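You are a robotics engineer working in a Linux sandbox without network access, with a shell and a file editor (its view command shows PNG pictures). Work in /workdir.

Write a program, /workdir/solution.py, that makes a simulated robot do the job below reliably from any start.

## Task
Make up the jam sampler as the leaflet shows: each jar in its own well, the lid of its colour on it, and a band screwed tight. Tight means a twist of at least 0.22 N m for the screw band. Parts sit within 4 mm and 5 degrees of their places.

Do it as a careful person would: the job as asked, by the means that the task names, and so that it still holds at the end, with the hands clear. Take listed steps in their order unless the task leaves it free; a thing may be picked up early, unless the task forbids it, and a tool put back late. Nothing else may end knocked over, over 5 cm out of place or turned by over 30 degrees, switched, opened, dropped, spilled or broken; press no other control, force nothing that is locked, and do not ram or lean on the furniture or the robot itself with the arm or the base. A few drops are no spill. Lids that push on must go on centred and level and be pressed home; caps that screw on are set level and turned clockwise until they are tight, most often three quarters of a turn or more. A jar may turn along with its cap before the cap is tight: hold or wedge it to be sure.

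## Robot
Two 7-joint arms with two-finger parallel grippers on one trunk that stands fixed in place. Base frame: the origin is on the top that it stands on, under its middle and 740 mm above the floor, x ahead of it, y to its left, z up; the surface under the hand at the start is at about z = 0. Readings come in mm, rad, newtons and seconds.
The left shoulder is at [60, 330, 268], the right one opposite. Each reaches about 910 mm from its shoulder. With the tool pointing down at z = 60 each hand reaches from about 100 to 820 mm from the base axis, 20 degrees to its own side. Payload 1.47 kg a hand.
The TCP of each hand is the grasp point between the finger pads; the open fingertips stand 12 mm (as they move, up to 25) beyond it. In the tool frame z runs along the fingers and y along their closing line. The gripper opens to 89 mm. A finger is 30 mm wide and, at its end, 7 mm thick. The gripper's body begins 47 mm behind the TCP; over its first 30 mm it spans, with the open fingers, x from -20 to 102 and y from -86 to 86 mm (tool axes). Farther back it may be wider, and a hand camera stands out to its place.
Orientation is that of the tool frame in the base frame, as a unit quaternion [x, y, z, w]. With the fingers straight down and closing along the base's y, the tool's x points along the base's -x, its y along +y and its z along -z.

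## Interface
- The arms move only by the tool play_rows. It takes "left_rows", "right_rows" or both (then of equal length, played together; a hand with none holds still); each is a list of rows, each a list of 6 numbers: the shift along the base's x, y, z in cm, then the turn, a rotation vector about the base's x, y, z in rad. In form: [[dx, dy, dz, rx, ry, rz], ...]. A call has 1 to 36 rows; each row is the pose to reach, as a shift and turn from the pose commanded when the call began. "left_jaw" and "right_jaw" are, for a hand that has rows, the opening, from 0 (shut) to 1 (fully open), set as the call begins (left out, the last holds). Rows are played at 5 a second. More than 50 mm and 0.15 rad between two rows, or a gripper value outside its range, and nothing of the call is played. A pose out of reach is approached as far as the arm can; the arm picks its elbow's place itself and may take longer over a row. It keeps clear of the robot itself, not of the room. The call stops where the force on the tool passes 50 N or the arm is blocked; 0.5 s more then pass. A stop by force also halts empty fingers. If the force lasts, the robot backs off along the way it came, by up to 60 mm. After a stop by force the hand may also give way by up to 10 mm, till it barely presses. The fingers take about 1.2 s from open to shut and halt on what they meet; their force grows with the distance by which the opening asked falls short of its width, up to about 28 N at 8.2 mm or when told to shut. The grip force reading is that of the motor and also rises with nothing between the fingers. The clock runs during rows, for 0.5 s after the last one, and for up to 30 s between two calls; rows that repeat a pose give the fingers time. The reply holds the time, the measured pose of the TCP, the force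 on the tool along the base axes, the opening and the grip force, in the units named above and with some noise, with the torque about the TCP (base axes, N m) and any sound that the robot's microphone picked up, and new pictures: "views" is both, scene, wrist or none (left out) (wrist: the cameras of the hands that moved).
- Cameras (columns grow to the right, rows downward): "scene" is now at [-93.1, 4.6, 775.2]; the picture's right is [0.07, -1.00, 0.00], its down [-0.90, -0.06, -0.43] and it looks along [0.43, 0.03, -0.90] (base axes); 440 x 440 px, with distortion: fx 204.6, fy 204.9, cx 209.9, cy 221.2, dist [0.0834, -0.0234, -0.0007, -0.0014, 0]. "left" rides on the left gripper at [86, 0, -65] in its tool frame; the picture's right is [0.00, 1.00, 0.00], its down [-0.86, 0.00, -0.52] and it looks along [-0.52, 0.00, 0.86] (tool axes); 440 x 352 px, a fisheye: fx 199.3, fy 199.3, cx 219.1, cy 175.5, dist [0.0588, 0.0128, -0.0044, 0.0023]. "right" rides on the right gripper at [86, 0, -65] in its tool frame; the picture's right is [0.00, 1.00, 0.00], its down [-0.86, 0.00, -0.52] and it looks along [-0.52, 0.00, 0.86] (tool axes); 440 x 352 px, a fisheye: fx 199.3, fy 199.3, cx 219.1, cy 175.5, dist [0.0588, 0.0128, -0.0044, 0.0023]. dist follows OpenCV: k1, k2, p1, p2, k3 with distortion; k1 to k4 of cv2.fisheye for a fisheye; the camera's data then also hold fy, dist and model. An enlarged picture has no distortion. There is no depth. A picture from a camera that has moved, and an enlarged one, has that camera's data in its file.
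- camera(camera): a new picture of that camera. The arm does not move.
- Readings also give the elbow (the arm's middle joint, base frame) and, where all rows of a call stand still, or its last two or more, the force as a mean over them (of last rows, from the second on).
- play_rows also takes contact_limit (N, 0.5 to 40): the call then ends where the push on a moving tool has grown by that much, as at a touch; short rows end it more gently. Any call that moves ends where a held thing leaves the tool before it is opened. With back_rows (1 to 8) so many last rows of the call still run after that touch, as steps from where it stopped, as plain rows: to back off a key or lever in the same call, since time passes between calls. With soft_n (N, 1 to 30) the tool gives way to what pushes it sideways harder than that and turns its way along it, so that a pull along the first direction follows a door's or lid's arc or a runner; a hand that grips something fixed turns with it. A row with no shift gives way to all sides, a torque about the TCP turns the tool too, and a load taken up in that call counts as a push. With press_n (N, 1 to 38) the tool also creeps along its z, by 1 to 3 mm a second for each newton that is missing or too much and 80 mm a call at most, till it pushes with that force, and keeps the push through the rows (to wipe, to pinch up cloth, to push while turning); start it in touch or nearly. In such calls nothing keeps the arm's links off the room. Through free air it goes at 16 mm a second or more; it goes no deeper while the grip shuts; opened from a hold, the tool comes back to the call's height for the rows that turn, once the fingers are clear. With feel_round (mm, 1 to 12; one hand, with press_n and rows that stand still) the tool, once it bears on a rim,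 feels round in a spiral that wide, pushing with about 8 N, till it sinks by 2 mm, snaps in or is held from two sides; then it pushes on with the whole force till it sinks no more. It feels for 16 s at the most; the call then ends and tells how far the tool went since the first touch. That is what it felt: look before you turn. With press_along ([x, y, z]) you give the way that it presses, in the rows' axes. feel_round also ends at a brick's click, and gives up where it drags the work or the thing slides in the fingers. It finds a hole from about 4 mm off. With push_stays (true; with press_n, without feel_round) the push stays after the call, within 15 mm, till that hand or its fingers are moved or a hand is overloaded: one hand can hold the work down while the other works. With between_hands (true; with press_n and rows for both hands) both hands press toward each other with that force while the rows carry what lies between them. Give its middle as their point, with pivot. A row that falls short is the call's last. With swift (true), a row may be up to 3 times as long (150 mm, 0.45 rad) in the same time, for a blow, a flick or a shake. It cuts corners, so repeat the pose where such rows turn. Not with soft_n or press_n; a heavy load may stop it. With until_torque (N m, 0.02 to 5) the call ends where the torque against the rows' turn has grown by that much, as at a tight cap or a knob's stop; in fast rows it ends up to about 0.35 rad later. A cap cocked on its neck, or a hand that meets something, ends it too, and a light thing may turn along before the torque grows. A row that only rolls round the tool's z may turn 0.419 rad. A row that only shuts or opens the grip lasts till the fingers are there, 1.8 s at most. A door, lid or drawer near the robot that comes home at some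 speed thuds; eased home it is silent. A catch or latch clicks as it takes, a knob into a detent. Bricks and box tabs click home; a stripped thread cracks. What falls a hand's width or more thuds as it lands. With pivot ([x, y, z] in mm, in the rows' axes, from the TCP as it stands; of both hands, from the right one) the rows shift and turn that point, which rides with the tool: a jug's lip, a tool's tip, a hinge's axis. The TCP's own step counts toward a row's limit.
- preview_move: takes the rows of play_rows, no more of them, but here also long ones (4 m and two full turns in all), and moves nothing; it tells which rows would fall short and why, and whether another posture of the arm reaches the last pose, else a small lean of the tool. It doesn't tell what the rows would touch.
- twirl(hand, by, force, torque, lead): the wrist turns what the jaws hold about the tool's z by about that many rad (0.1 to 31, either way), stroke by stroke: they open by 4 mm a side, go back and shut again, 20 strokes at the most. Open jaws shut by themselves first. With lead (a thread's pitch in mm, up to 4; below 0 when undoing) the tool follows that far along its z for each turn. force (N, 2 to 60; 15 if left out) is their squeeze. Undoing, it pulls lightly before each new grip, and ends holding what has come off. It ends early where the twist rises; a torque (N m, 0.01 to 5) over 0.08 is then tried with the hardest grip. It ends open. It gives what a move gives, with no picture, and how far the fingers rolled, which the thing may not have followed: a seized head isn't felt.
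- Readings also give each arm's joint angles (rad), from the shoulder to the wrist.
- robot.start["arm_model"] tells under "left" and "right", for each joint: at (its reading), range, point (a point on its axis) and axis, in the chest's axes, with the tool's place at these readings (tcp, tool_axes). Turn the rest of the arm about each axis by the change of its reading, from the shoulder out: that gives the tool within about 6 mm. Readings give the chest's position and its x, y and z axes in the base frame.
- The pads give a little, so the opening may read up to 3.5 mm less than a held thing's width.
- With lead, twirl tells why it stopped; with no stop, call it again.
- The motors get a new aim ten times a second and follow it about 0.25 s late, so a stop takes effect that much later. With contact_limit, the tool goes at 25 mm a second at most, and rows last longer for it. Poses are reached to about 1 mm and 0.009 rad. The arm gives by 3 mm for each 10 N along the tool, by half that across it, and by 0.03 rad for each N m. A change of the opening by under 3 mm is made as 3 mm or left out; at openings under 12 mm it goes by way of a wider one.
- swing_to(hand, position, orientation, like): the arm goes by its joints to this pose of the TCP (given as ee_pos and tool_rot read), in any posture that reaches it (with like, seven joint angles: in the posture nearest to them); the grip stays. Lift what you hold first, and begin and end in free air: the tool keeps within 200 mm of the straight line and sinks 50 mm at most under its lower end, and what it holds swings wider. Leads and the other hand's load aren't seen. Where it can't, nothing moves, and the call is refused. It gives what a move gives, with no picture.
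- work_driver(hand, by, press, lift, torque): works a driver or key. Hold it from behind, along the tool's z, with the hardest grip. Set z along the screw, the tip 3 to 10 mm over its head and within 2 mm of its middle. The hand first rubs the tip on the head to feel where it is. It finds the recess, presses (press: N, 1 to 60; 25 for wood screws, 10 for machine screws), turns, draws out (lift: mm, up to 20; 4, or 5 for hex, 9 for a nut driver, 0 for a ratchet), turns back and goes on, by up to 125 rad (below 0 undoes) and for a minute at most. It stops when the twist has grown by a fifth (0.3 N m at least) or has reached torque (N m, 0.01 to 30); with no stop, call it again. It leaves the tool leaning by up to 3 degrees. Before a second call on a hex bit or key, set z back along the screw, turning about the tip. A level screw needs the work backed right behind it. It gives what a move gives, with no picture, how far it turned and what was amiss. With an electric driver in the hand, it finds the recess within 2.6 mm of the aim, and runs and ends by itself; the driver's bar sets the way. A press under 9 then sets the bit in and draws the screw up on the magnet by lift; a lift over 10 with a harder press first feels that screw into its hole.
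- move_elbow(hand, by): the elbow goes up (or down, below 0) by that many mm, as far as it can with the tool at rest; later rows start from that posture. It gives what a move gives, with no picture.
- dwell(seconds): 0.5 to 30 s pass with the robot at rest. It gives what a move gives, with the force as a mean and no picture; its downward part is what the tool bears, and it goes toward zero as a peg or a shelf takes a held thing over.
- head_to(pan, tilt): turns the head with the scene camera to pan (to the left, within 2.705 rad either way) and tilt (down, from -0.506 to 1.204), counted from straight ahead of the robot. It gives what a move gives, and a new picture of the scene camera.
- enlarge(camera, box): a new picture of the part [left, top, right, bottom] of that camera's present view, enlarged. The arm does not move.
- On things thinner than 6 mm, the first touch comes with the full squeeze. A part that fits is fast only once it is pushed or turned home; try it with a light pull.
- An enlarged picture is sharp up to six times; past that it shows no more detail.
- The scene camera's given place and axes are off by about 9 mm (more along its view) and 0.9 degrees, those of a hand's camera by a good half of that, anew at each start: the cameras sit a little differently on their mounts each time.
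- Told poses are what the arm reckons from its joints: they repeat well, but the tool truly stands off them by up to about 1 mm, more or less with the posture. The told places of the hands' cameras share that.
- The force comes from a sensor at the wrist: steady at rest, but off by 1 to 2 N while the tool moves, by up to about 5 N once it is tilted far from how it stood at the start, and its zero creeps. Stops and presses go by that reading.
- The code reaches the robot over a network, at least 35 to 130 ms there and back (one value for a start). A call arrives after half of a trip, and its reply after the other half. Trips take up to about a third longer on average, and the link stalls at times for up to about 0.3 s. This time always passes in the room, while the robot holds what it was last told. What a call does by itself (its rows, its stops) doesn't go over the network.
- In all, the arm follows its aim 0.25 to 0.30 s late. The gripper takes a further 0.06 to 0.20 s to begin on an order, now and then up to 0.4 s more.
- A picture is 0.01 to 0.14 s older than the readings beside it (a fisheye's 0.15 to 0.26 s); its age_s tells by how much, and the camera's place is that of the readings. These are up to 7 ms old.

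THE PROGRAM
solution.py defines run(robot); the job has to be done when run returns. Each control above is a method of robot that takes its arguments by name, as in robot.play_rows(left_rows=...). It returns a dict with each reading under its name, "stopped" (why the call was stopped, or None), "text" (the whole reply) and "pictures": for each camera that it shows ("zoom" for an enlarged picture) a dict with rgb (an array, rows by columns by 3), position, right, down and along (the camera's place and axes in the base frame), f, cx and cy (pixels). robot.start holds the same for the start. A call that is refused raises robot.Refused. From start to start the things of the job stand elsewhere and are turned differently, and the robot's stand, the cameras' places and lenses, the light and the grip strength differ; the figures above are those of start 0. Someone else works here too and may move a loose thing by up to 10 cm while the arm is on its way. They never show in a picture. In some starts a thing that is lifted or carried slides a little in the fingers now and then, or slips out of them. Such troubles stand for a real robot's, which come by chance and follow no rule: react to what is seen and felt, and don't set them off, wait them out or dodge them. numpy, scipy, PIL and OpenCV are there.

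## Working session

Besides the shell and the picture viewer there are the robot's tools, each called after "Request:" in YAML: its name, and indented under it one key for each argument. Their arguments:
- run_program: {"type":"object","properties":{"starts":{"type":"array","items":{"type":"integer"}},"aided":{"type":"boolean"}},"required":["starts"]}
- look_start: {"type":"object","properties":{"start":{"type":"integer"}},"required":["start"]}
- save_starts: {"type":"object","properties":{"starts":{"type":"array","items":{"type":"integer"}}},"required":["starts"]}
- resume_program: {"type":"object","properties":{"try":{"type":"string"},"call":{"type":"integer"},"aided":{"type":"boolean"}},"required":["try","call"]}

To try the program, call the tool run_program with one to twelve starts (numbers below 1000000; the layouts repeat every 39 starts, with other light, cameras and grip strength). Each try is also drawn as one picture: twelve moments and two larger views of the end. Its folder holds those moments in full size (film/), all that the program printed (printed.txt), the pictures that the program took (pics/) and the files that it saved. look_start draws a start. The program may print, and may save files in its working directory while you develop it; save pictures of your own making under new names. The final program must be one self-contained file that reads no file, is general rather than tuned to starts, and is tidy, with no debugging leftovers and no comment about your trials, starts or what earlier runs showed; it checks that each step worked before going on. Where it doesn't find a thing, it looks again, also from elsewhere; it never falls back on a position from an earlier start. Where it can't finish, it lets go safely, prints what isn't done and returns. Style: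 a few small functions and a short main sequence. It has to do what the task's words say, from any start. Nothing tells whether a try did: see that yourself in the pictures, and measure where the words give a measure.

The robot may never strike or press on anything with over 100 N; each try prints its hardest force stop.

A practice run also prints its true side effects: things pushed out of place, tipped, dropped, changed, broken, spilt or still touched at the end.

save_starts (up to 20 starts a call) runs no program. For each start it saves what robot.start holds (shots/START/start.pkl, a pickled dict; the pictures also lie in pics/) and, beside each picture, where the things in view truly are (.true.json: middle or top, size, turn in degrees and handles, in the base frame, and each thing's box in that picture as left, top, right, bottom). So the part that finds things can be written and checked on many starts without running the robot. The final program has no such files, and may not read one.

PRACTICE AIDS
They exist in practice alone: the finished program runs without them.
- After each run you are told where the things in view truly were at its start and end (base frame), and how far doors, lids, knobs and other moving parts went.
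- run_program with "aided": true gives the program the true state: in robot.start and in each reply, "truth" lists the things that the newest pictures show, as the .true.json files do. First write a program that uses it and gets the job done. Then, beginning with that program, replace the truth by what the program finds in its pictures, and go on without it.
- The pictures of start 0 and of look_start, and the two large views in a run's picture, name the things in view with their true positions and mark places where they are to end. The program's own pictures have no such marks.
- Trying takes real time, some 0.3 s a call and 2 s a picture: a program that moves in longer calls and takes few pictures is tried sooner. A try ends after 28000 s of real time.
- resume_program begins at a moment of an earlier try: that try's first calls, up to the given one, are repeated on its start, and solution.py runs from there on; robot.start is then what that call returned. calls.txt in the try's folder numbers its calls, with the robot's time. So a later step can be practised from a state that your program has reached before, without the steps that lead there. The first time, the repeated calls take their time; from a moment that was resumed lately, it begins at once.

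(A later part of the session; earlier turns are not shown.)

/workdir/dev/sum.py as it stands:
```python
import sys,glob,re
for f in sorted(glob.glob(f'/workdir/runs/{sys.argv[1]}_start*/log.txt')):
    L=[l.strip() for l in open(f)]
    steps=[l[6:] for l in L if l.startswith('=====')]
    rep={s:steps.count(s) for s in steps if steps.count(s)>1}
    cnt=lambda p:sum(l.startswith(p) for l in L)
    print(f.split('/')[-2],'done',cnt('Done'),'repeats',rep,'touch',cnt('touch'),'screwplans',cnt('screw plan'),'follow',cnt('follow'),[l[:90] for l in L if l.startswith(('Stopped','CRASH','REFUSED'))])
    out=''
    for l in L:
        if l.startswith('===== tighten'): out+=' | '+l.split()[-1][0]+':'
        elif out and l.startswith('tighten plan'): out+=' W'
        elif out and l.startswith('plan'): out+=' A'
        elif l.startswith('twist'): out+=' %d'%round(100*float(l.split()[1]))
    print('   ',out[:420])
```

```bash
cd /workdir; cat dev/src/i_screw.py dev/src/j_main.py
```

```text
# ---------------------------------------------------------------- screwing

TWISTS = [0.42, 0.38, 0.32, 0.3, 0.28] + [0.25] * 7  # N m that are enough after each stroke; a weak grip slips early


class Screwer:
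    """Screws the bands down and tightens them."""

    def __init__(self, porter):
        self.porter, self.table, self.arms, self.eyes = porter, porter.table, porter.arms, porter.eyes

    def seated_band(self, colour):
        return Part(BAND, colour, self.table.well(colour, BAND.end_top))

    def run_down(self, hand, start, centre, angle):
        """Turns the band in strokes of this angle until it resists, pressing lightly so that the jar stands still."""
        arms = self.arms
        for _ in range(int(10 / angle) + 1):
            arms.set_jaws(hand, 0)
            resists = arms.turn(hand, centre, angle, 0.14, press_n=7, press_along=[0, 0, -1], until_torque=0.09)
            print("stroke", truth(Part(BAND, None, centre)))  #dbg
            arms.set_jaws(hand, AJAR)
            if resists:
                return
            start = at_height(start, arms.pose(hand)[2])
            arms.feel(hand, shifted(start, 8 * UP), limit=6)
            arms.move(hand, start)

    def screw_on(self, colour):
        """Runs the band down its thread until it is seen seated."""
        arms, band = self.arms, self.seated_band(colour)
        for _, hand, first, last in screwing_plans(self.table, band.top, arms.busy):
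            print("screw plan", hand, deg(first), deg(last))  #dbg
            if not arms.send(hand, at_height(first, HOVER), [first, last], AJAR):
                continue
            centre = self.eyes.inspect_placed(hand, band).top
            start = shifted(first, centre - band.top)
            if not arms.feel(hand, start, at_height(start, HOVER), limit=5):
                self.run_down(hand, start, centre, first[3] - last[3])
                arms.rise(hand, HOVER)
                seen = self.eyes.inspect_placed(hand, band)
                if seen.score > 0.5 and seen.top[2] < BAND.end_top + 1.5:
                    return
        raise GiveUp("the band does not run down its thread")

    def stroke(self, hand, start, centre):
        """Grips the band anew and turns it in small steps, farther while the twist peaks; returns the highest twist."""
        arms, twists = self.arms, [0.0]
        arms.set_jaws(hand, AJAR)
        arms.feel(hand, start, limit=6)
        arms.call("dwell", seconds=0.5)
        slack = arms.twist(hand, centre)
        if arms.shuts_on(hand, BAND):
            for step in range(10):
                if twists[-1] > TWISTS[0] or (step >= 7 and twists[-1] < max(0.2, max(twists) - 0.03)):
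                    break
                arms.turn(hand, centre, STROKE / 7, STROKE)
                twists.append(arms.twist(hand, centre) - slack)
                print("twist", "%.2f" % twists[-1], truth(Part(BAND, None, centre))[-7:], truth(Part(JAR, None, centre))[-7:])  #dbg
        return max(twists)

    def hold_and_wrench(self, hand, turn, hold, centre):
        """With this hand round the band, shuts the other on the jar and turns the band; true if it got tight."""
        arms, other = self.arms, OTHER[hand]
        if not arms.travel(other, backed_off(hold), [hold], AJAR):
            return False
        held = not arms.feel(other, hold, backed_off(hold), limit=6) and arms.shuts_on(other, JAR)
        tight = held and any(self.stroke(hand, turn, centre) > enough for enough in TWISTS)
        arms.set_jaws(other, AJAR)
        arms.move(other, backed_off(hold))
        if not self.porter.hold:
            arms.set_jaws(hand, AJAR)
        arms.park(other)
        return tight

    def tighten_in_well(self, band, hand, turn, hold):
        """Tightens the band with its jar standing in the well; true if that worked."""
        print("tighten plan", hand, deg(turn), deg(hold))  #dbg
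        if not self.arms.send(hand, at_height(turn, CRUISE), [turn], AJAR):
            return False
        seen = measure(self.eyes.close(hand, band.top), band, around(band.top, 12, 0.8))
        print("band", seen.top - band.top, "%.2f" % seen.score, truth(seen))  #dbg
        if seen.score < 0.6:
            self.eyes.follow_caddy(hand)
            return False
        turn, hold = shifted([turn, hold], seen.top - band.top)
        blocked = self.arms.feel(hand, turn, at_height(turn, CRUISE), limit=6)
        return not blocked and self.hold_and_wrench(hand, turn, hold, seen.top)

    def wrench_held_jar(self):
        """Takes a jar that is held by its band to where the other hand has room; true if the band got tight there."""
        porter, hand = self.porter, self.porter.hold.hand
        turn = porter.pose_for(np.array([330, 200 * SIDE[hand], 232]), 0.3 * SIDE[hand])
        if not (self.arms.rise(hand, 215) and self.arms.travel(hand, turn)
                and porter.check_hold(self.eyes.close(hand, porter.held_part().top))):
            return False
        top = porter.held_part().top
        hold = backed_off(np.append(top - 48 * UP, [1.1 * SIDE[hand], -np.pi / 2]), 10)
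        return self.hold_and_wrench(hand, turn, hold, top)

    def tighten_aloft(self, band, attempt):
        """Lifts the jar out of its well, tightens the band and sets the jar back; true if it got tight."""
        self.table.loose = [band]
        if not self.porter.pick(band, band.colour, attempt):
            return False
        del self.table.filled[band.colour]
        tight = self.wrench_held_jar()
        if not self.porter.place(band.colour):
            self.table.enter(band)  # a jar that slipped out may have dropped back into its well
            self.porter.bring(BAND, band.colour)
        return tight

    def tighten(self, colour):
        """Turns the band tight with one hand while the other holds the jar: in its well, if both get at it there."""
        TAG[0] = f"tighten {colour}"; print("=====", TAG[0])  #dbg
        self.table.loose = []
        plans = iter(tightening_plans(self.table, self.seated_band(colour).top))
        for attempt in range(6):
            for hand in (OTHER[self.arms.busy], self.arms.busy):
                self.arms.park(hand)
            band = self.seated_band(colour)
            plan = attempt < 3 and next((plan for plan in plans if self.arms.can_meet(*plan[1:])), None)
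            if self.tighten_in_well(band, *plan[1:]) if plan else self.tighten_aloft(band, attempt):
                return
        raise GiveUp("the band could not be turned tight")


# ---------------------------------------------------------------- the job

def leaflet_steps(porter, screwer):
    """The leaflet's steps in their order: a description and an action each."""
    steps = [(f"{colour} jar in its well", partial(porter.bring, JAR, colour)) for colour in COLOURS]
    steps += [(f"lid on the {colour} jar", partial(porter.bring, LID, colour)) for colour in COLOURS]
    for colour in COLOURS:
        steps += [(f"band on the {colour} jar", partial(porter.bring, BAND, colour)),
                  (f"band of the {colour} jar screwed down", partial(screwer.screw_on, colour))]
    return steps + [(f"band of the {colour} jar tight", partial(screwer.tighten, colour)) for colour in COLOURS]


def run(robot):
    table = Table()
    arms = Arms(robot, table)
    eyes = Eyes(robot, arms, table)
    porter = Porter(table, arms, eyes)
    steps = leaflet_steps(porter, Screwer(porter))
    try:
        arms.stand_back()
        eyes.first_survey()
        for part in table.loose: print("loose", part.kind.name, part.colour, part.top, "%.2f" % part.score, truth(part))  #dbg
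        while steps:
            steps[0][1]()
            print("Done:", steps.pop(0)[0])
    except GiveUp as problem:
        print(f"Stopped: {problem}. Not done:", "; ".join(description for description, _ in steps))
    porter.clear_away()
```

Request:
run_program:
  starts: [17,19,21,22,23,25,26,28,31,32,36,38]

```text
start 17: the program ran to its end; ended at 770 s after 427 calls; force stops 0; side effects: none; picture: runs/036_start17/film.png
truly, at the start (base frame, mm): jam caddy middle [303.0, -79.0, 14.0], turned -95.0 degrees; strawberry jam jar middle [350.0, 192.0, 35.0], turned 102.0 degrees; red flat lid middle [283.0, -429.0, 22.0], turned 171.0 degrees; grape jam jar middle [350.0, 366.0, 35.0], turned 51.0 degrees; purple flat lid middle [211.0, -328.0, 22.0], turned 171.0 degrees; peach jam jar middle [595.0, 276.0, 35.0], turned -93.0 degrees; orange flat lid middle [298.0, -342.0, 22.0], turned 171.0 degrees; mint jam jar middle [462.0, -68.0, 35.0], turned 22.0 degrees; green flat lid middle [196.0, -415.0, 22.0], turned 171.0 degrees; screw band middle [502.0, -380.0, 7.0], turned -28.0 degrees; screw band middle [432.0, -264.0, 7.0], turned 167.0 degrees; screw band middle [151.0, -131.0, 7.0], turned -44.0 degrees; screw band middle [222.0, 223.0, 7.0], turned 78.0 degrees; sampler leaflet middle [632.0, -51.0, 133.0], turned -95.0 degrees; lid rest middle [247.0, -378.0, 10.0], turned -99.0 degrees
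truly, at the end (base frame, mm):

start 19: the program ran to its end; ended at 935 s after 497 calls; force stops 0; side effects: none; picture: runs/036_start19/film.png
truly, at the start (base frame, mm): jam caddy middle [330.0, -56.0, 14.0], turned -92.0 degrees; strawberry jam jar middle [346.0, 292.0, 35.0], turned 6.0 degrees; red flat lid middle [355.0, -391.0, 22.0], turned 165.0 degrees; grape jam jar middle [234.0, 375.0, 35.0], turned 77.0 degrees; purple flat lid middle [292.0, -284.0, 22.0], turned 165.0 degrees; peach jam jar middle [511.0, 155.0, 35.0], turned 7.0 degrees; orange flat lid middle [377.0, -306.0, 22.0], turned 165.0 degrees; mint jam jar middle [475.0, -37.0, 35.0], turned -37.0 degrees; green flat lid middle [270.0, -369.0, 22.0], turned 165.0 degrees; screw band middle [100.0, -128.0, 7.0], turned 103.0 degrees; screw band middle [458.0, -413.0, 7.0], turned 87.0 degrees; screw band middle [165.0, 35.0, 7.0], turned -124.0 degrees; screw band middle [610.0, 255.0, 7.0], turned 81.0 degrees; sampler leaflet middle [644.0, -123.0, 133.0], turned -88.0 degrees; lid rest middle [324.0, -338.0, 10.0], turned -105.0 degrees
truly, at the end (base frame, mm): jam caddy middle [330.0, -55.0, 14.0], turned -91.0 degrees; strawberry jam jar middle [347.0, 73.0, 47.0], turned -47.0 degrees; red flat lid middle [347.0, 73.0, 82.0], turned -154.0 degrees; grape jam jar middle [346.0, -12.0, 47.0], turned -24.0 degrees; purple flat lid middle [346.0, -11.0, 82.0], turned -106.0 degrees; peach jam jar middle [343.0, -97.0, 47.0], turned -121.0 degrees; orange flat lid middle [343.0, -97.0, 82.0], turned 136.0 degrees; mint jam jar middle [342.0, -183.0, 47.0], turned -71.0 degrees; green flat lid middle [343.0, -183.0, 82.0], turned -159.0 degrees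; screw band middle [343.0, -97.0, 78.0], turned 60.0 degrees; screw band middle [342.0, -183.0, 78.0], turned 129.0 degrees; screw band middle [346.0, -12.0, 78.0], turned -130.0 degrees; screw band middle [347.0, 73.0, 78.0], turned 15.0 degrees; green and cream tile middle [250.0, -712.0, 10.0], turned -92.0 degrees; rotor vane middle [317.0, 790.0, 40.0], turned -90.0 degrees; red and cream tile middle [250.0, -632.0, 10.0], turned -89.0 degrees

start 21: the program ran to its end; ended at 982 s after 513 calls; force stops 0; side effects: none; picture: runs/036_start21/film.png
truly, at the start (base frame, mm): jam caddy middle [268.0, -67.0, 14.0], turned -29.0 degrees; strawberry jam jar middle [244.0, 213.0, 35.0], turned -84.0 degrees; red flat lid middle [418.0, -392.0, 22.0], turned -165.0 degrees; grape jam jar middle [387.0, 385.0, 35.0], turned -165.0 degrees; purple flat lid middle [310.0, -330.0, 22.0], turned -165.0 degrees; peach jam jar middle [571.0, 281.0, 35.0], turned -93.0 degrees; orange flat lid middle [395.0, -307.0, 22.0], turned -165.0 degrees; mint jam jar middle [472.0, 309.0, 35.0], turned -10.0 degrees; green flat lid middle [333.0, -415.0, 22.0], turned -165.0 degrees; screw band middle [545.0, -331.0, 7.0], turned -174.0 degrees; screw band middle [566.0, -439.0, 7.0], turned -15.0 degrees; screw band middle [281.0, 125.0, 7.0], turned 78.0 degrees; screw band middle [240.0, 337.0, 7.0], turned 150.0 degrees; sampler leaflet middle [614.0, -53.0, 133.0], turned -103.0 degrees; lid rest middle [364.0, -361.0, 10.0], turned -75.0 degrees
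truly, at the end (base frame, mm): jam caddy middle [268.0, -67.0, 14.0], turned -30.0 degrees; strawberry jam jar middle [162.0, 10.0, 47.0], turned -169.0 degrees; red flat lid middle [162.0, 11.0, 82.0], turned -89.0 degrees; grape jam jar middle [237.0, -33.0, 47.0], turned 95.0 degrees; purple flat lid middle [237.0, -33.0, 82.0], turned -138.0 degrees; peach jam jar middle [313.0, -75.0, 47.0], turned -134.0 degrees; orange flat lid middle [313.0, -75.0, 82.0], turned -165.0 degrees; mint jam jar middle [387.0, -120.0, 47.0], turned -134.0 degrees; green flat lid middle [387.0, -120.0, 82.0], turned -166.0 degrees; screw band middle [313.0, -75.0, 78.0], turned -118.0 degrees; screw band middle [387.0, -120.0, 78.0], turned -28.0 degrees; screw band middle [237.0, -33.0, 78.0], turned 24.0 degrees; screw band middle [162.0, 10.0, 78.0], turned 32.0 degrees; rotor vane middle [317.0, 790.0, 40.0], turned -90.0 degrees; green and cream tile middle [250.0, -712.0, 10.0], turned -92.0 degrees; red and cream tile middle [250.0, -632.0, 10.0], turned -89.0 degrees

start 22: the program ran to its end; ended at 920 s after 476 calls; force stops 0; side effects: none; picture: runs/036_start22/film.png
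truly, at the start (base frame, mm): jam caddy middle [318.0, -70.0, 14.0], turned -90.0 degrees; strawberry jam jar middle [437.0, 186.0, 35.0], turned 94.0 degrees; red flat lid middle [330.0, -441.0, 22.0], turned 157.0 degrees; grape jam jar middle [406.0, 350.0, 35.0], turned 72.0 degrees; purple flat lid middle [284.0, -326.0, 22.0], turned 157.0 degrees; peach jam jar middle [469.0, -33.0, 35.0], turned 161.0 degrees; orange flat lid middle [365.0, -360.0, 22.0], turned 157.0 degrees; mint jam jar middle [142.0, 215.0, 35.0], turned -22.0 degrees; green flat lid middle [249.0, -407.0, 22.0], turned 157.0 degrees; screw band middle [469.0, -152.0, 7.0], turned 25.0 degrees; screw band middle [561.0, -415.0, 7.0], turned -127.0 degrees; screw band middle [241.0, 212.0, 7.0], turned 97.0 degrees; screw band middle [153.0, 39.0, 7.0], turned -44.0 degrees; lid rest middle [307.0, -384.0, 10.0], turned -113.0 degrees; sampler leaflet middle [650.0, -81.0, 133.0], turned -92.0 degrees; red and cream tile middle [330.0, -552.0, 10.0], turned -85.0 degrees
truly, at the end (base frame, mm): jam caddy middle [318.0, -70.0, 14.0], turned -90.0 degrees; strawberry jam jar middle [331.0, 58.0, 47.0], turned 38.0 degrees; red flat lid middle [331.0, 59.0, 82.0], turned -159.0 degrees; grape jam jar middle [331.0, -28.0, 47.0], turned 9.0 degrees; purple flat lid middle [330.0, -28.0, 82.0], turned -157.0 degrees; peach jam jar middle [333.0, -114.0, 47.0], turned 136.0 degrees; orange flat lid middle [333.0, -114.0, 82.0], turned -147.0 degrees; mint jam jar middle [334.0, -198.0, 47.0], turned -120.0 degrees; green flat lid middle [334.0, -198.0, 82.0], turned -162.0 degrees; screw band middle [333.0, -114.0, 78.0], turned 27.0 degrees; screw band middle [334.0, -198.0, 78.0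], turned -89.0 degrees; screw band middle [331.0, 58.0, 78.0], turned 39.0 degrees; screw band middle [331.0, -28.0, 78.0], turned -52.0 degrees; rotor vane middle [317.0, 790.0, 40.0], turned -90.0 degrees; green and cream tile middle [250.0, -712.0, 10.0], turned -92.0 degrees; red and cream tile middle [250.0, -632.0, 10.0], turned -89.0 degrees

start 23: the program ran to its end; ended at 922 s after 499 calls; force stops 0; side effects: none; picture: runs/036_start23/film.png
truly, at the start (base frame, mm): jam caddy middle [293.0, -123.0, 14.0], turned 179.0 degrees; strawberry jam jar middle [441.0, 240.0, 35.0], turned 84.0 degrees; red flat lid middle [377.0, -336.0, 22.0], turned 169.0 degrees; grape jam jar middle [422.0, 21.0, 35.0], turned 76.0 degrees; purple flat lid middle [307.0, -233.0, 22.0], turned 169.0 degrees; peach jam jar middle [327.0, 143.0, 35.0], turned -118.0 degrees; orange flat lid middle [393.0, -249.0, 22.0], turned 169.0 degrees; mint jam jar middle [220.0, 1.0, 35.0], turned 71.0 degrees; green flat lid middle [291.0, -320.0, 22.0], turned 169.0 degrees; screw band middle [180.0, -327.0, 7.0], turned -119.0 degrees; screw band middle [527.0, -305.0, 7.0], turned 169.0 degrees; screw band middle [182.0, 131.0, 7.0], turned 50.0 degrees; screw band middle [475.0, 337.0, 7.0], turned -125.0 degrees; lid rest middle [342.0, -285.0, 10.0], turned -101.0 degrees; red and cream tile middle [330.0, -502.0, 10.0], turned -85.0 degrees; sampler leaflet middle [627.0, -4.0, 133.0], turned -93.0 degrees
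truly, at the end (base frame, mm): jam caddy middle [293.0, -124.0, 14.0], turned 179.0 degrees; strawberry jam jar middle [424.0, -139.0, 47.0], turned 34.0 degrees; red flat lid middle [423.0, -140.0, 82.0], turned -172.0 degrees; grape jam jar middle [337.0, -138.0, 47.0], turned 95.0 degrees; purple flat lid middle [337.0, -138.0, 82.0], turned 149.0 degrees; peach jam jar middle [250.0, -137.0, 47.0], turned -138.0 degrees; orange flat lid middle [250.0, -138.0, 82.0], turned 158.0 degrees; mint jam jar middle [164.0, -137.0, 47.0], turned 75.0 degrees; green flat lid middle [163.0, -137.0, 82.0], turned -157.0 degrees; screw band middle [424.0, -139.0, 78.0], turned -103.0 degrees; screw band middle [337.0, -138.0, 78.0], turned 164.0 degrees; screw band middle [250.0, -137.0, 78.0], turned -10.0 degrees; screw band middle [164.0, -137.0, 78.0], turned 176.0 degrees; green and cream tile middle [250.0, -662.0, 10.0], turned -92.0 degrees; rotor vane middle [317.0, 840.0, 40.0], turned -90.0 degrees; red and cream tile middle [250.0, -582.0, 10.0], turned -89.0 degrees

start 25: the program ran to its end; ended at 991 s after 518 calls; force stops 0; side effects: none; picture: runs/036_start25/film.png
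truly, at the start (base frame, mm): jam caddy middle [296.0, -122.0, 14.0], turned 0.0 degrees; strawberry jam jar middle [409.0, 89.0, 35.0], turned 180.0 degrees; red flat lid middle [379.0, -318.0, 22.0], turned -177.0 degrees; grape jam jar middle [330.0, 37.0, 35.0], turned 2.0 degrees; purple flat lid middle [286.0, -235.0, 22.0], turned -177.0 degrees; peach jam jar middle [311.0, 168.0, 35.0], turned 162.0 degrees; orange flat lid middle [374.0, -230.0, 22.0], turned -177.0 degrees; mint jam jar middle [233.0, 421.0, 35.0], turned -180.0 degrees; green flat lid middle [291.0, -323.0, 22.0], turned -177.0 degrees; screw band middle [477.0, -353.0, 7.0], turned 111.0 degrees; screw band middle [167.0, -234.0, 7.0], turned 61.0 degrees; screw band middle [236.0, 63.0, 7.0], turned 153.0 degrees; screw band middle [434.0, 188.0, 7.0], turned 143.0 degrees; lid rest middle [332.0, -277.0, 10.0], turned -87.0 degrees; sampler leaflet middle [627.0, -28.0, 133.0], turned -91.0 degrees; red and cream tile middle [330.0, -502.0, 10.0], turned -85.0 degrees
truly, at the end (base frame, mm): jam caddy middle [297.0, -123.0, 14.0], turned 0.0 degrees; strawberry jam jar middle [169.0, -109.0, 47.0], turned 118.0 degrees; red flat lid middle [169.0, -110.0, 82.0], turned -138.0 degrees; grape jam jar middle [254.0, -108.0, 47.0], turned -25.0 degrees; purple flat lid middle [254.0, -108.0, 82.0], turned -163.0 degrees; peach jam jar middle [341.0, -110.0, 47.0], turned 147.0 degrees; orange flat lid middle [342.0, -110.0, 82.0], turned 168.0 degrees; mint jam jar middle [426.0, -110.0, 47.0], turned 105.0 degrees; green flat lid middle [426.0, -110.0, 82.0], turned -152.0 degrees; screw band middle [169.0, -109.0, 78.0], turned 146.0 degrees; screw band middle [254.0, -108.0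, 78.0], turned 70.0 degrees; screw band middle [341.0, -110.0, 78.0], turned 164.0 degrees; screw band middle [426.0, -110.0, 78.0], turned 135.0 degrees; green and cream tile middle [250.0, -662.0, 10.0], turned -92.0 degrees; rotor vane middle [317.0, 840.0, 40.0], turned -90.0 degrees; red and cream tile middle [250.0, -582.0, 10.0], turned -89.0 degrees

start 26: the program ran to its end; ended at 992 s after 532 calls; force stops 0; side effects: none; picture: runs/036_start26/film.png
truly, at the start (base frame, mm): jam caddy middle [282.0, -94.0, 14.0], turned 5.0 degrees; strawberry jam jar middle [153.0, 118.0, 35.0], turned -16.0 degrees; red flat lid middle [361.0, -339.0, 22.0], turned 169.0 degrees; grape jam jar middle [270.0, 90.0, 35.0], turned 58.0 degrees; purple flat lid middle [292.0, -236.0, 22.0], turned 169.0 degrees; peach jam jar middle [413.0, 94.0, 35.0], turned 149.0 degrees; orange flat lid middle [378.0, -253.0, 22.0], turned 169.0 degrees; mint jam jar middle [309.0, 210.0, 35.0], turned 46.0 degrees; green flat lid middle [275.0, -322.0, 22.0], turned 169.0 degrees; screw band middle [69.0, -227.0, 7.0], turned 154.0 degrees; screw band middle [548.0, -263.0, 7.0], turned -152.0 degrees; screw band middle [404.0, 262.0, 7.0], turned 149.0 degrees; screw band middle [180.0, 317.0, 7.0], turned -97.0 degrees; sampler leaflet middle [630.0, 107.0, 133.0], turned -93.0 degrees; lid rest middle [326.0, -288.0, 10.0], turned -101.0 degrees; red and cream tile middle [330.0, -452.0, 10.0], turned -85.0 degrees
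truly, at the end (base frame, mm): jam caddy middle [282.0, -94.0, 14.0], turned 5.0 degrees; strawberry jam jar middle [154.0, -92.0, 47.0], turned -43.0 degrees; red flat lid middle [154.0, -92.0, 82.0], turned -169.0 degrees; grape jam jar middle [239.0, -82.0, 47.0], turned 81.0 degrees; purple flat lid middle [239.0, -83.0, 82.0], turned -177.0 degrees; peach jam jar middle [325.0, -78.0, 47.0], turned 133.0 degrees; orange flat lid middle [325.0, -78.0, 82.0], turned -168.0 degrees; mint jam jar middle [411.0, -71.0, 47.0], turned 36.0 degrees; green flat lid middle [411.0, -71.0, 82.0], turned -161.0 degrees; screw band middle [239.0, -82.0, 78.0], turned 83.0 degrees; screw band middle [154.0, -92.0, 78.0], turned -144.0 degrees; screw band middle [325.0, -78.0, 78.0], turned 118.0 degrees; screw band middle [411.0, -71.0, 78.0], turned -109.0 degrees; green and cream tile middle [250.0, -612.0, 10.0], turned -92.0 degrees; rotor vane middle [317.0, 890.0, 40.0], turned -90.0 degrees; red and cream tile middle [330.0, -612.0, 10.0], turned 177.0 degrees

start 28: the program ran to its end; ended at 948 s after 485 calls; force stops 0; side effects: none; picture: runs/036_start28/film.png
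truly, at the start (base frame, mm): jam caddy middle [320.0, -64.0, 14.0], turned -90.0 degrees; strawberry jam jar middle [123.0, -14.0, 35.0], turned -64.0 degrees; red flat lid middle [403.0, -373.0, 22.0], turned -149.0 degrees; grape jam jar middle [488.0, 313.0, 35.0], turned -2.0 degrees; purple flat lid middle [283.0, -342.0, 22.0], turned -149.0 degrees; peach jam jar middle [386.0, 354.0, 35.0], turned -99.0 degrees; orange flat lid middle [358.0, -297.0, 22.0], turned -149.0 degrees; mint jam jar middle [471.0, 171.0, 35.0], turned -62.0 degrees; green flat lid middle [328.0, -418.0, 22.0], turned -149.0 degrees; screw band middle [173.0, -142.0, 7.0], turned -23.0 degrees; screw band middle [456.0, -179.0, 7.0], turned 62.0 degrees; screw band middle [301.0, 369.0, 7.0], turned -161.0 degrees; screw band middle [308.0, 214.0, 7.0], turned 55.0 degrees; sampler leaflet middle [650.0, -2.0, 133.0], turned -98.0 degrees; lid rest middle [343.0, -358.0, 10.0], turned -59.0 degrees
truly, at the end (base frame, mm): jam caddy middle [321.0, -65.0, 14.0], turned -90.0 degrees; strawberry jam jar middle [336.0, 63.0, 47.0], turned -39.0 degrees; red flat lid middle [336.0, 63.0, 82.0], turned -84.0 degrees; grape jam jar middle [336.0, -24.0, 47.0], turned -56.0 degrees; purple flat lid middle [336.0, -23.0, 82.0], turned -83.0 degrees; peach jam jar middle [336.0, -109.0, 47.0], turned -163.0 degrees; orange flat lid middle [336.0, -110.0, 82.0], turned -171.0 degrees; mint jam jar middle [336.0, -196.0, 47.0], turned -104.0 degrees; green flat lid middle [335.0, -196.0, 82.0], turned -81.0 degrees; screw band middle [336.0, -109.0, 78.0], turned -32.0 degrees; screw band middle [336.0, -196.0, 78.0], turned 65.0 degrees; screw band middle [336.0, 63.0, 78.0], turned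 132.0 degrees; screw band middle [336.0, -24.0, 78.0], turned 17.0 degrees; green and cream tile middle [250.0, -712.0, 10.0], turned -92.0 degrees; rotor vane middle [317.0, 790.0, 40.0], turned -90.0 degrees; red and cream tile middle [250.0, -632.0, 10.0], turned -89.0 degrees

start 31: the program ran to its end; ended at 916 s after 469 calls; force stops 0; side effects: none; picture: runs/036_start31/film.png
truly, at the start (base frame, mm): jam caddy middle [270.0, 132.0, 14.0], turned -151.0 degrees; strawberry jam jar middle [243.0, 312.0, 35.0], turned -6.0 degrees; red flat lid middle [256.0, -156.0, 22.0], turned 167.0 degrees; grape jam jar middle [258.0, 484.0, 35.0], turned -55.0 degrees; purple flat lid middle [190.0, -50.0, 22.0], turned 167.0 degrees; peach jam jar middle [354.0, 412.0, 35.0], turned -9.0 degrees; orange flat lid middle [276.0, -70.0, 22.0], turned 167.0 degrees; mint jam jar middle [146.0, 428.0, 35.0], turned 126.0 degrees; green flat lid middle [170.0, -136.0, 22.0], turned 167.0 degrees; screw band middle [539.0, -292.0, 7.0], turned -70.0 degrees; screw band middle [425.0, -273.0, 7.0], turned -87.0 degrees; screw band middle [461.0, 371.0, 7.0], turned -35.0 degrees; screw band middle [433.0, 567.0, 7.0], turned 99.0 degrees; sampler leaflet middle [619.0, 78.0, 133.0], turned -98.0 degrees; lid rest middle [223.0, -103.0, 10.0], turned -103.0 degrees
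truly, at the end (base frame, mm): jam caddy middle [270.0, 131.0, 14.0], turned -151.0 degrees; strawberry jam jar middle [391.0, 181.0, 47.0], turned -52.0 degrees; red flat lid middle [390.0, 181.0, 82.0], turned 158.0 degrees; grape jam jar middle [314.0, 138.0, 47.0], turned -120.0 degrees; purple flat lid middle [315.0, 138.0, 82.0], turned 143.0 degrees; peach jam jar middle [239.0, 99.0, 47.0], turned -42.0 degrees; orange flat lid middle [239.0, 99.0, 82.0], turned 165.0 degrees; mint jam jar middle [163.0, 58.0, 47.0], turned -66.0 degrees; green flat lid middle [164.0, 58.0, 82.0], turned 153.0 degrees; screw band middle [163.0, 58.0, 78.0], turned -27.0 degrees; screw band middle [239.0, 99.0, 78.0], turned -56.0 degrees; screw band middle [314.0, 138.0, 78.0], turned -74.0 degrees; screw band middle [391.0, 181.0, 78.0], turned 29.0 degrees; green and cream tile middle [250.0, -512.0, 10.0], turned -92.0 degrees; red and cream tile middle [330.0, -512.0, 10.0], turned 177.0 degrees; rotor vane middle [317.0, 990.0, 40.0], turned -90.0 degrees

start 32: the program ran to its end; ended at 923 s after 490 calls; force stops 0; side effects: none; picture: runs/036_start32/film.png
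truly, at the start (base frame, mm): jam caddy middle [310.0, -120.0, 14.0], turned 86.0 degrees; strawberry jam jar middle [523.0, 79.0, 35.0], turned 155.0 degrees; red flat lid middle [363.0, -557.0, 22.0], turned 174.0 degrees; grape jam jar middle [378.0, 283.0, 35.0], turned 45.0 degrees; purple flat lid middle [285.0, -460.0, 22.0], turned 174.0 degrees; peach jam jar middle [464.0, 191.0, 35.0], turned 27.0 degrees; orange flat lid middle [372.0, -469.0, 22.0], turned 174.0 degrees; mint jam jar middle [124.0, 199.0, 35.0], turned 118.0 degrees; green flat lid middle [275.0, -548.0, 22.0], turned 174.0 degrees; screw band middle [171.0, -482.0, 7.0], turned -6.0 degrees; screw band middle [483.0, -511.0, 7.0], turned -138.0 degrees; screw band middle [240.0, 187.0, 7.0], turned -121.0 degrees; screw band middle [142.0, -89.0, 7.0], turned -54.0 degrees; sampler leaflet middle [581.0, -198.0, 133.0], turned -79.0 degrees; red and cream tile middle [250.0, -732.0, 10.0], turned -89.0 degrees; blue and yellow tile middle [250.0, -652.0, 10.0], turned -92.0 degrees
truly, at the end (base frame, mm): jam caddy middle [311.0, -119.0, 14.0], turned 86.0 degrees; strawberry jam jar middle [289.0, -245.0, 47.0], turned 28.0 degrees; red flat lid middle [289.0, -245.0, 82.0], turned -133.0 degrees; grape jam jar middle [293.0, -161.0, 47.0], turned -24.0 degrees; purple flat lid middle [293.0, -162.0, 82.0], turned -126.0 degrees; peach jam jar middle [300.0, -74.0, 47.0], turned -44.0 degrees; orange flat lid middle [300.0, -73.0, 82.0], turned -120.0 degrees; mint jam jar middle [308.0, 11.0, 47.0], turned 113.0 degrees; green flat lid middle [308.0, 11.0, 82.0], turned -80.0 degrees; screw band middle [293.0, -161.0, 78.0], turned 80.0 degrees; screw band middle [289.0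, -245.0, 78.0], turned -60.0 degrees; screw band middle [308.0, 11.0, 78.0], turned -140.0 degrees; screw band middle [300.0, -74.0, 78.0], turned -80.0 degrees; rotor vane middle [317.0, 690.0, 40.0], turned -90.0 degrees; red and cream tile middle [250.0, -732.0, 10.0], turned -89.0 degrees; blue and yellow tile middle [250.0, -652.0, 10.0], turned -92.0 degrees

start 36: the program ran to its end; ended at 947 s after 499 calls; force stops 0; side effects: none; picture: runs/036_start36/film.png
truly, at the start (base frame, mm): jam caddy middle [323.0, -197.0, 14.0], turned -92.0 degrees; strawberry jam jar middle [379.0, 180.0, 35.0], turned 150.0 degrees; red flat lid middle [370.0, -517.0, 22.0], turned -180.0 degrees; grape jam jar middle [101.0, 196.0, 35.0], turned 159.0 degrees; purple flat lid middle [282.0, -429.0, 22.0], turned -180.0 degrees; peach jam jar middle [169.0, 50.0, 35.0], turned 140.0 degrees; orange flat lid middle [370.0, -429.0, 22.0], turned -180.0 degrees; mint jam jar middle [388.0, 60.0, 35.0], turned 85.0 degrees; green flat lid middle [282.0, -517.0, 22.0], turned -180.0 degrees; screw band middle [610.0, -498.0, 7.0], turned 55.0 degrees; screw band middle [126.0, -449.0, 7.0], turned -40.0 degrees; screw band middle [470.0, -119.0, 7.0], turned 70.0 degrees; screw band middle [185.0, -177.0, 7.0], turned 171.0 degrees; sampler leaflet middle [643.0, -98.0, 133.0], turned -94.0 degrees; red and cream tile middle [250.0, -732.0, 10.0], turned -89.0 degrees; blue and yellow tile middle [250.0, -652.0, 10.0], turned -92.0 degrees
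truly, at the end (base frame, mm): jam caddy middle [324.0, -198.0, 14.0], turned -92.0 degrees; strawberry jam jar middle [340.0, -70.0, 47.0], turned 90.0 degrees; red flat lid middle [339.0, -70.0, 82.0], turned -128.0 degrees; grape jam jar middle [339.0, -156.0, 47.0], turned 133.0 degrees; purple flat lid middle [339.0, -157.0, 82.0], turned -77.0 degrees; peach jam jar middle [338.0, -241.0, 47.0], turned 134.0 degrees; orange flat lid middle [338.0, -241.0, 82.0], turned -76.0 degrees; mint jam jar middle [335.0, -328.0, 47.0], turned 78.0 degrees; green flat lid middle [335.0, -328.0, 82.0], turned -148.0 degrees; screw band middle [335.0, -328.0, 78.0], turned 116.0 degrees; screw band middle [338.0, -241.0, 78.0], turned 60.0 degrees; screw band middle [339.0, -156.0, 78.0], turned 40.0 degrees; screw band middle [340.0, -70.0, 78.0], turned -16.0 degrees; rotor vane middle [317.0, 690.0, 40.0], turned -90.0 degrees; red and cream tile middle [250.0, -732.0, 10.0], turned -89.0 degrees; blue and yellow tile middle [250.0, -652.0, 10.0], turned -92.0 degrees

start 38: the program ran to its end; ended at 629 s after 370 calls; force stops 0; side effects: none; picture: runs/036_start38/film.png
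truly, at the start (base frame, mm): jam caddy middle [326.0, -30.0, 14.0], turned -94.0 degrees; strawberry jam jar middle [439.0, -80.0, 35.0], turned 175.0 degrees; red flat lid middle [299.0, -359.0, 22.0], turned -179.0 degrees; grape jam jar middle [105.0, 88.0, 35.0], turned 78.0 degrees; purple flat lid middle [209.0, -274.0, 22.0], turned -179.0 degrees; peach jam jar middle [409.0, 281.0, 35.0], turned 42.0 degrees; orange flat lid middle [297.0, -271.0, 22.0], turned -179.0 degrees; mint jam jar middle [208.0, 170.0, 35.0], turned 101.0 degrees; green flat lid middle [211.0, -362.0, 22.0], turned -179.0 degrees; screw band middle [652.0, -296.0, 7.0], turned 6.0 degrees; screw band middle [545.0, -252.0, 7.0], turned -155.0 degrees; screw band middle [451.0, 127.0, 7.0], turned 145.0 degrees; screw band middle [208.0, 270.0, 7.0], turned -15.0 degrees; sampler leaflet middle [622.0, 79.0, 133.0], turned -87.0 degrees; lid rest middle [254.0, -316.0, 10.0], turned -89.0 degrees; red and cream tile middle [330.0, -502.0, 10.0], turned -85.0 degrees
truly, at the end (base frame, mm): jam caddy middle [326.0, -30.0, 14.0], turned -94.0 degrees; strawberry jam jar middle [347.0, 98.0, 47.0], turned -154.0 degrees; red flat lid middle [299.0, -359.0, 22.0], turned -179.0 degrees; grape jam jar middle [105.0, 88.0, 35.0], turned 78.0 degrees; purple flat lid middle [209.0, -274.0, 22.0], turned -179.0 degrees; peach jam jar middle [409.0, 281.0, 35.0], turned 42.0 degrees; orange flat lid middle [297.0, -271.0, 22.0], turned -179.0 degrees; mint jam jar middle [208.0, 170.0, 35.0], turned 101.0 degrees; green flat lid middle [211.0, -362.0, 22.0], turned -179.0 degrees; screw band middle [652.0, -296.0, 7.0], turned 6.0 degrees; screw band middle [545.0, -252.0, 7.0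], turned -155.0 degrees; screw band middle [451.0, 127.0, 7.0], turned 145.0 degrees; screw band middle [208.0, 270.0, 7.0], turned -15.0 degrees; green and cream tile middle [250.0, -662.0, 10.0], turned -92.0 degrees; rotor vane middle [317.0, 840.0, 40.0], turned -90.0 degrees; red and cream tile middle [250.0, -582.0, 10.0], turned -89.0 degrees
```

```bash
cd /workdir; python3 dev/sum.py 036; tail -5 runs/036_start17/log.txt | cut -c1-300; echo; tail -50 runs/036_start38/log.txt | cut -c1-220
```

```text
036_start17 done 6 repeats {'lid orange': 12} touch 6 screwplans 0 follow 1 ['Stopped: the lid could not be brought to its place. Not done: lid on the orange jar; lid o']
    
036_start19 done 20 repeats {'jar orange': 3} touch 12 screwplans 4 follow 0 []
     | r: W 27 40 60 | p: W 33 32 33 26 32 46 | o: W 27 31 44 | g: W 27 30 31 29 25 23 30 26 45
036_start21 done 20 repeats {'jar green': 3} touch 12 screwplans 4 follow 0 []
     | r: W 27 31 24 13 6 14 31 43 | p: W 22 38 47 | o: W 32 41 37 32 26 24 11 29 39 38 30 27 20 14 | g: W 17 14 15 28 36 41 53
036_start22 done 20 repeats {} touch 12 screwplans 4 follow 0 []
     | r: W 28 43 | p: W 23 33 43 | o: W 32 37 25 24 23 18 21 42 43 | g: W 31 43
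036_start23 done 20 repeats {'jar purple': 2} touch 12 screwplans 4 follow 0 []
     | r: W 37 38 25 29 29 12 13 36 40 36 32 33 32 13 | p: W 15 13 16 22 41 43 | o: W 10 18 22 29 34 37 40 41 48 | g: W 25 37 46
036_start25 done 20 repeats {'jar purple': 2} touch 12 screwplans 4 follow 0 []
     | r: W 29 44 | p: W 21 51 | o: W 27 12 15 21 32 49 | g: W 22 41 51
036_start26 done 20 repeats {'jar purple': 3} touch 12 screwplans 4 follow 0 []
     | r: W 28 37 48 | p: W 30 29 52 | o: W 29 34 38 36 31 25 16 39 44 | g: W 19 42 55
036_start28 done 20 repeats {} touch 12 screwplans 4 follow 0 []
     | r: W 30 49 | p: W 36 52 | o: W 33 44 | g: W 31 52
036_start31 done 20 repeats {} touch 12 screwplans 4 follow 0 []
     | r: W 33 34 50 | p: W 35 44 | o: W 22 42 50 | g: W 14 14 14 21 34 47
036_start32 done 20 repeats {'jar orange': 2} touch 12 screwplans 4 follow 1 []
     | r: W 13 10 10 11 36 40 45 | p: W W 35 47 | o: W 33 46 | g: W 38 50
036_start36 done 20 repeats {'band red': 3} touch 13 screwplans 4 follow 0 []
     | r: W 31 42 54 | p: W 24 36 49 | o: A 25 36 43 | g: W 34 45
036_start38 done 1 repeats {'jar purple': 12} touch 1 screwplans 0 follow 0 ['Stopped: the jar could not be brought to its place. Not done: purple jar in its well; oran']
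    
Stopped: the lid could not be brought to its place. Not done: lid on the orange jar; lid on the green jar; band on the red jar; band of the red jar screwed down; band on the purple jar; band of the purple jar screwed down; band on the orange jar; band of the orange jar screwed down; band on the gree
  #423 t760 l n1 [445.2 170.8 159.2] -110/0.0 F [-0.1 -0.7  0.2] Tz -0.01 w 69.7 q [ 0.3 -0.1  0.1  2.3  0.   0.9 -1.5] left_jaw=0.79 
  #425 t768 l n36 [186.8 710.3 320.3] 71/0.2 F [-0.1 -0.7  0. ] Tz -0.01 w 69.7 q [-0.9 -0.3 -0.3  2.  -0.1  1.4  0.1]  
  #426 t769 l n1 [185.6 709.  320. ] 72/0.1 F [ 0.  -0.4  0.2] Tz 0.0 w 69.7 q [-0.9 -0.3 -0.3  2.1 -0.1  1.4  0.1]  
  #427 t770 r n1 [ 186.2 -709.6  320. ] -71/0.1 F [0.3 0.  0. ] Tz -0.01 w 70.0 q [-0.2 -0.4 -0.8  2.  -0.3  1.4  0.3] right_jaw=0.79 

  #283 t483 r n5 [ 227.2 -769.5  320.4] -69/-0.1 F [ 0.4  0.  -0.4] Tz -0.01 w 88.7 q [ 0.2 -0.2 -1.3  1.8 -0.2  1.4  0.1] right_jaw=1.00 
  #285 t486 r n11 [ 399.7 -541.4  320.4] -32/0.1 F [ 0.2 -0.2 -0.4] Tz -0.02 w 88.7 q [ 0.4 -0.4 -0.8  2.  -0.3  1.4  0.2] right_jaw=1.00 
  #287 t488 r n10 [ 606.7 -388.3  318.8] -6/-0.2 F [ 0.2 -0.1 -0.2] Tz -0.01 w 88.7 q [ 0.5  0.3 -0.7  1.5  0.2  1.4 -0.1] right_jaw=1.00 
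  #289 t491 r n11 [544.6 -69.9 320. ] 28/0.2 F [ 0.4 -0.3 -0.3] Tz -0.01 w 88.7 q [ 0.9  0.3 -0.5  1.5  0.1  1.4 -0.1] right_jaw=1.00 
  #291 t494 r n11 [256.4 -28.7 320.2] 57/-0.1 F [ 0.3 -0.2 -0.3] Tz -0.01 w 88.7 q [ 1.2 -0.4 -0.2  2.2 -0.1  1.4  0.1] right_jaw=1.00 
===== jar purple
  #294 t502 r n26 [ 186.2 -709.5  320.1] -72/0.1 F [ 0.3 -0.3 -0.3] Tz -0.01 w 88.7 q [ 0.2 -0.7 -1.   2.  -0.6  1.6  0.5]  
  #295 t504 r n0 [ 186.1 -709.6  320.2] -72/-0.0 F [ 0.3 -0.1 -0.3] Tz -0.01 w 88.7 q [-0.5 -0.3 -0.6  2.1 -0.2  1.4  0.2] hand=right position=[186.12894495810747, -709.5938477422344, 320.0] like=[-0.5, -0.4, -0.65, 2.05
  #296 t506 l n5 [227.8 693.2 319.9] 65/-0.2 F [-0.1  0.1  0.3] Tz 0.0 w 88.7 q [ 0.1 -0.6 -0.9  2.  -0.4  1.5  0.4] left_jaw=1.00 
  #298 t508 l n10 [351.9 484.3 319.9] 28/0.1 F [-0.1  0.3  0.4] Tz 0.0 w 88.7 q [ 0.3 -0.6 -0.6  2.2 -0.3  1.5  0.4] left_jaw=1.00 
  #300 t511 l n10 [539.8 348.  320.3] 2/0.1 F [-0.2  0.2  0.1] Tz 0.0 w 88.7 q [ 0.6  0.  -0.6  1.8 -0.   1.4  0. ] left_jaw=1.00 
  #302 t514 l n10 [465.7  74.2 319.8] -33/-0.0 F [-0.1 -0.1  0.3] Tz 0.0 w 88.7 q [ 0.8  0.  -0.3  1.8  0.   1.4 -0. ] left_jaw=1.00 
  #304 t517 l n11 [200.8  77.1 319.6] -61/-0.2 F [0.  0.1 0. ] Tz 0.01 w 88.7 q [ 1.2 -0.7 -0.1  2.4 -0.   1.4  0. ] left_jaw=1.00 
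  #307 t524 l n24 [186.1 709.2 320.1] 71/0.2 F [-0.2 -0.1  0.3] Tz 0.0 w 88.7 q [ 0.1 -0.7 -1.   2.  -0.6  1.6  0.5]  
  #308 t525 l n0 [186.1 709.7 320. ] 71/-0.2 F [0.2 0.  0.1] Tz 0.0 w 88.7 q [-0.5 -0.4 -0.6  2.1 -0.2  1.4  0.2] hand=left position=[186.12894495810747, 709.5938477422344, 320.0] like=[-0.5, -0.4, -0.65, 2.05, -0.2, 1.4
  #309 t527 r n5 [ 227.7 -692.8  319.4] -65/-0.0 F [ 0.2 -0.3 -0.4] Tz -0.01 w 88.7 q [-0.4 -0.3 -0.6  2.1 -0.2  1.4  0.2] right_jaw=1.00 
  #311 t530 r n10 [ 351.8 -484.9  320.5] -28/0.1 F [ 0.2 -0.2 -0.3] Tz -0.01 w 88.7 q [-0.2 -0.5 -0.2  2.2 -0.1  1.4  0.1] right_jaw=1.00 
  #313 t532 r n10 [ 540.1 -347.3  320.3] -2/-0.2 F [ 0.2 -0.3 -0.3] Tz -0.01 w 88.7 q [ 0.   0.  -0.1  1.8  0.   1.4 -0. ] right_jaw=1.00 
  #315 t535 r n10 [464.9 -73.9 319.3] 32/0.1 F [ 0.3 -0.2 -0.5] Tz -0.01 w 88.7 q [ 0.3 -0.   0.2  1.8  0.   1.4  0. ] right_jaw=1.00 
  #317 t538 r n11 [201.5 -77.2 320.7] 61/0.1 F [ 0.2 -0.1 -0.4] Tz -0.01 w 88.7 q [ 0.6 -0.7  0.3  2.3  0.2  1.5 -0.2] right_jaw=1.00 
===== jar purple
  #320 t546 r n24 [ 186.9 -709.4  319.7] -71/0.0 F [ 0.3 -0.2 -0.3] Tz 0.0 w 88.7 q [-0.4 -0.4 -0.7  2.  -0.2  1.4  0.2]  
  #321 t548 l n5 [139.4 757.6 320.6] 79/0.2 F [0.  0.  0.2] Tz 0.01 w 88.7 q [-0.5 -0.2 -0.8  1.9 -0.1  1.4  0.1] left_jaw=1.00 
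  #323 t550 l n10 [330.2 574.7 319.9] 42/-0.2 F [-0.3  0.2  0.2] Tz 0.0 w 88.7 q [-0.3 -0.4 -0.4  2.2 -0.2  1.4  0.1] left_jaw=1.00 
  #325 t553 l n10 [554.5 476.4 319.6] 17/0.5 F [-0.3 -0.1  0.1] Tz 0.0 w 88.7 q [-0.1  0.1 -0.2  1.6  0.   1.4 -0. ] left_jaw=1.00 
  #327 t556 l n11 [549.2 170.6 320.3] -18/-0.1 F [-0.1  0.1  0. ] Tz 0.0 w 88.7 q [ 0.3  0.1  0.1  1.6 -0.   1.4  0. ] left_jaw=1.00 
  #329 t559 l n11 [283.9  94.6 319.6] -47/-0.2 F [-0.1 -0.2  0. ] Tz 0.01 w 88.7 q [ 0.5 -0.5  0.2  2.3  0.1  1.4 -0.1] left_jaw=1.00 
  #332 t565 l n22 [186.  710.2 319.8] 71/0.0 F [-0.3  0.2  0. ] Tz 0.0 w 88.7 q [-0.4 -0.4 -0.7  2.  -0.2  1.4  0.2]  
  #333 t567 r n5 [ 139.3 -757.9  320.3] -79/0.1 F [ 0.4 -0.2 -0.2] Tz -0.01 w 88.7 q [-0.5 -0.2 -0.8  1.9 -0.2  1.4  0.1] right_jaw=1.00 
  #335 t570 r n10 [ 330.2 -575.1  319.6] -42/0.1 F [ 0.2 -0.3 -0.3] Tz 0.0 w 88.7 q [-0.2 -0.4 -0.5  2.2 -0.2  1.4  0.2] right_jaw=1.00 
  #337 t572 r n10 [ 554.4 -476.   319.6] -16/-0.3 F [ 0.4 -0.2 -0.2] Tz -0.02 w 88.7 q [ 0.   0.1 -0.3  1.6  0.   1.4 -0. ] right_jaw=1.00 
  #339 t576 r n11 [ 549.2 -171.   320.5] 18/0.0 F [ 0.2 -0.4 -0.1] Tz -0.01 w 88.7 q [ 0.3  0.1 -0.   1.6  0.   1.4  0. ] right_jaw=1.00 
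  #341 t578 r n11 [283.5 -94.6 320.1] 47/-0.0 F [ 0.4 -0.4 -0.3] Tz -0.01 w 88.7 q [ 0.6 -0.5  0.2  2.3  0.1  1.4 -0.1] right_jaw=1.00 
===== jar purple
  #344 t586 r n22 [ 186.5 -710.   320. ] -72/0.1 F [ 0.1 -0.3 -0.2] Tz -0.01 w 88.7 q [-0.3 -0.4 -0.8  2.  -0.3  1.4  0.3]  
  #345 t587 l n5 [208.9 775.9 320.1] 71/-0.1 F [-0.1  0.   0.2] Tz 0.0 w 88.7 q [-0.4 -0.1 -0.9  1.8 -0.   1.4  0. ] left_jaw=1.00 
  #347 t590 l n11 [390.4 555.1 320.3] 35/0.1 F [-0.4  0.3  0.2] Tz 0.0 w 88.7 q [-0.  -0.3 -0.5  2.1 -0.1  1.4  0.1] left_jaw=1.00 
  #349 t593 l n10 [604.4 411.4 320.4] 8/0.0 F [-0.2  0.1  0.1] Tz 0.01 w 88.7 q [ 0.1  0.3 -0.3  1.5  0.1  1.4 -0.1] left_jaw=1.00 
  #351 t596 l n11 [554.   90.2 319.7] -26/0.2 F [-0.1  0.   0.1] Tz 0.01 w 88.7 q [ 0.5  0.3 -0.   1.5  0.   1.4 -0. ] left_jaw=1.00 
  #353 t599 l n11 [269.1  37.3 319.4] -55/-0.4 F [-0.1  0.1  0.2] Tz 0.0 w 88.7 q [ 0.8 -0.4  0.2  2.2  0.1  1.4 -0.1] left_jaw=1.00 
  #356 t606 l n24 [186.  708.7 320.7] 71/0.4 F [-0.1  0.1  0.1] Tz 0.0 w 88.7 q [-0.3 -0.4 -0.8  2.  -0.3  1.4  0.3]  
  #357 t607 r n5 [ 208.9 -775.6  320.1] -72/-0.1 F [ 0.2 -0.3 -0.4] Tz 0.0 w 88.7 q [-0.2 -0.1 -1.   1.8 -0.1  1.4  0. ] right_jaw=1.00 
  #359 t610 r n11 [ 390.4 -555.4  320. ] -34/0.2 F [ 0.2 -0.3 -0.3] Tz 0.0 w 88.7 q [ 0.1 -0.3 -0.6  2.  -0.2  1.4  0.2] right_jaw=1.00 
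  #361 t613 r n10 [ 603.7 -410.8  320. ] -9/0.0 F [ 0.2 -0.3 -0.3] Tz -0.01 w 88.7 q [ 0.2  0.3 -0.4  1.5  0.1  1.4 -0.1] right_jaw=1.00 
  #363 t616 r n11 [555.2 -90.7 319.5] 26/-0.0 F [ 0.2 -0.3 -0.3] Tz 0.0 w 88.7 q [ 0.6  0.3 -0.1  1.5  0.   1.4 -0. ] right_jaw=1.00 
  #365 t619 r n11 [269.1 -37.5 320.2] 55/0.1 F [ 0.1 -0.2 -0.2] Tz 0.0 w 88.7 q [ 0.9 -0.4  0.1  2.2  0.   1.4 -0. ] right_jaw=1.00 
Stopped: the jar could not be brought to its place. Not done: purple jar in its well; orange jar in its well; green jar in its well; lid on the red jar; lid on the purple jar; lid on the orange jar; lid on the green jar;
  #367 t622 r n1 [269.2 -37.5 320.2] 55/0.1 F [ 0.2 -0.3 -0.3] Tz -0.01 w 70.1 q [ 0.9 -0.4  0.1  2.2  0.   1.4 -0. ] right_jaw=0.79 
  #369 t628 r n25 [ 185.7 -709.3  320.2] -71/-0.1 F [ 0.1 -0.2 -0.3] Tz 0.0 w 70.1 q [-0.1 -0.5 -0.9  2.  -0.4  1.4  0.4]  
  #370 t629 l n1 [186.4 708.6 320.6] 71/0.4 F [-0.2  0.2  0.4] Tz 0.0 w 70.1 q [-0.3 -0.4 -0.8  2.  -0.3  1.4  0.3] left_jaw=0.79 
```

```bash
cd /workdir; grep -v '^  #' runs/036_start38/log.txt | cut -c1-200 | head -70
```

```text
calibrated left [324.8 -31.1   4.7] [ 1.4 -1.3  0.8] [-0.3  0.3  0. ] 0.91
calibrated right [325.8 -30.1   4.6] [ 2.4  0.4 -6.8] [-0.4  0.2  0.1] 0.94
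loose jar orange [408.9 279.7  70. ] 0.79 
loose band None [449.7 126.1  14. ] 0.80 
loose jar green [206.6 171.4  70. ] 0.82 
loose band None [207.9 268.2  14. ] 0.67 
loose lid red [ 301.3 -360.2   24. ] 0.30 
loose lid orange [ 299.5 -271.7   24. ] 0.70 
loose band None [ 546.8 -252.5   14. ] 0.78 
loose band None [ 651.5 -294.5   14. ] 0.78 
loose jar red [443.7 -82.1  70. ] 0.82 
loose lid purple [ 207.9 -271.4   24. ] 0.64 
loose lid green [ 210.3 -358.1   24. ] 0.52 
===== jar red
plan right [443.7 -82.1  58.   30.    0. ]
locate jar red [443.7 -82.1  70. ] 0.97 [-4.   1.8 -0. ] [-0. -0.] 0.92 
gripped [ 0.9  0.2 -0. ] 0.93 
held [-0.1  0.2  0.4] [-0.  -0.6] 0.98 
well [-0.8 -0.1  0. ] 0.98
touch [-0.1  0.4  0.5] 
locate jar red [347.8  97.5  82. ] 0.82 [-0.1  0.8 -0. ] [-0. -0.] 0.91 
Done: red jar in its well
===== jar purple
===== jar purple
===== jar purple
===== jar purple
===== jar purple
===== jar purple
===== jar purple
===== jar purple
===== jar purple
===== jar purple
===== jar purple
===== jar purple
Stopped: the jar could not be brought to its place. Not done: purple jar in its well; orange jar in its well; green jar in its well; lid on the red jar; lid on the purple jar; lid on the orange jar; l
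```

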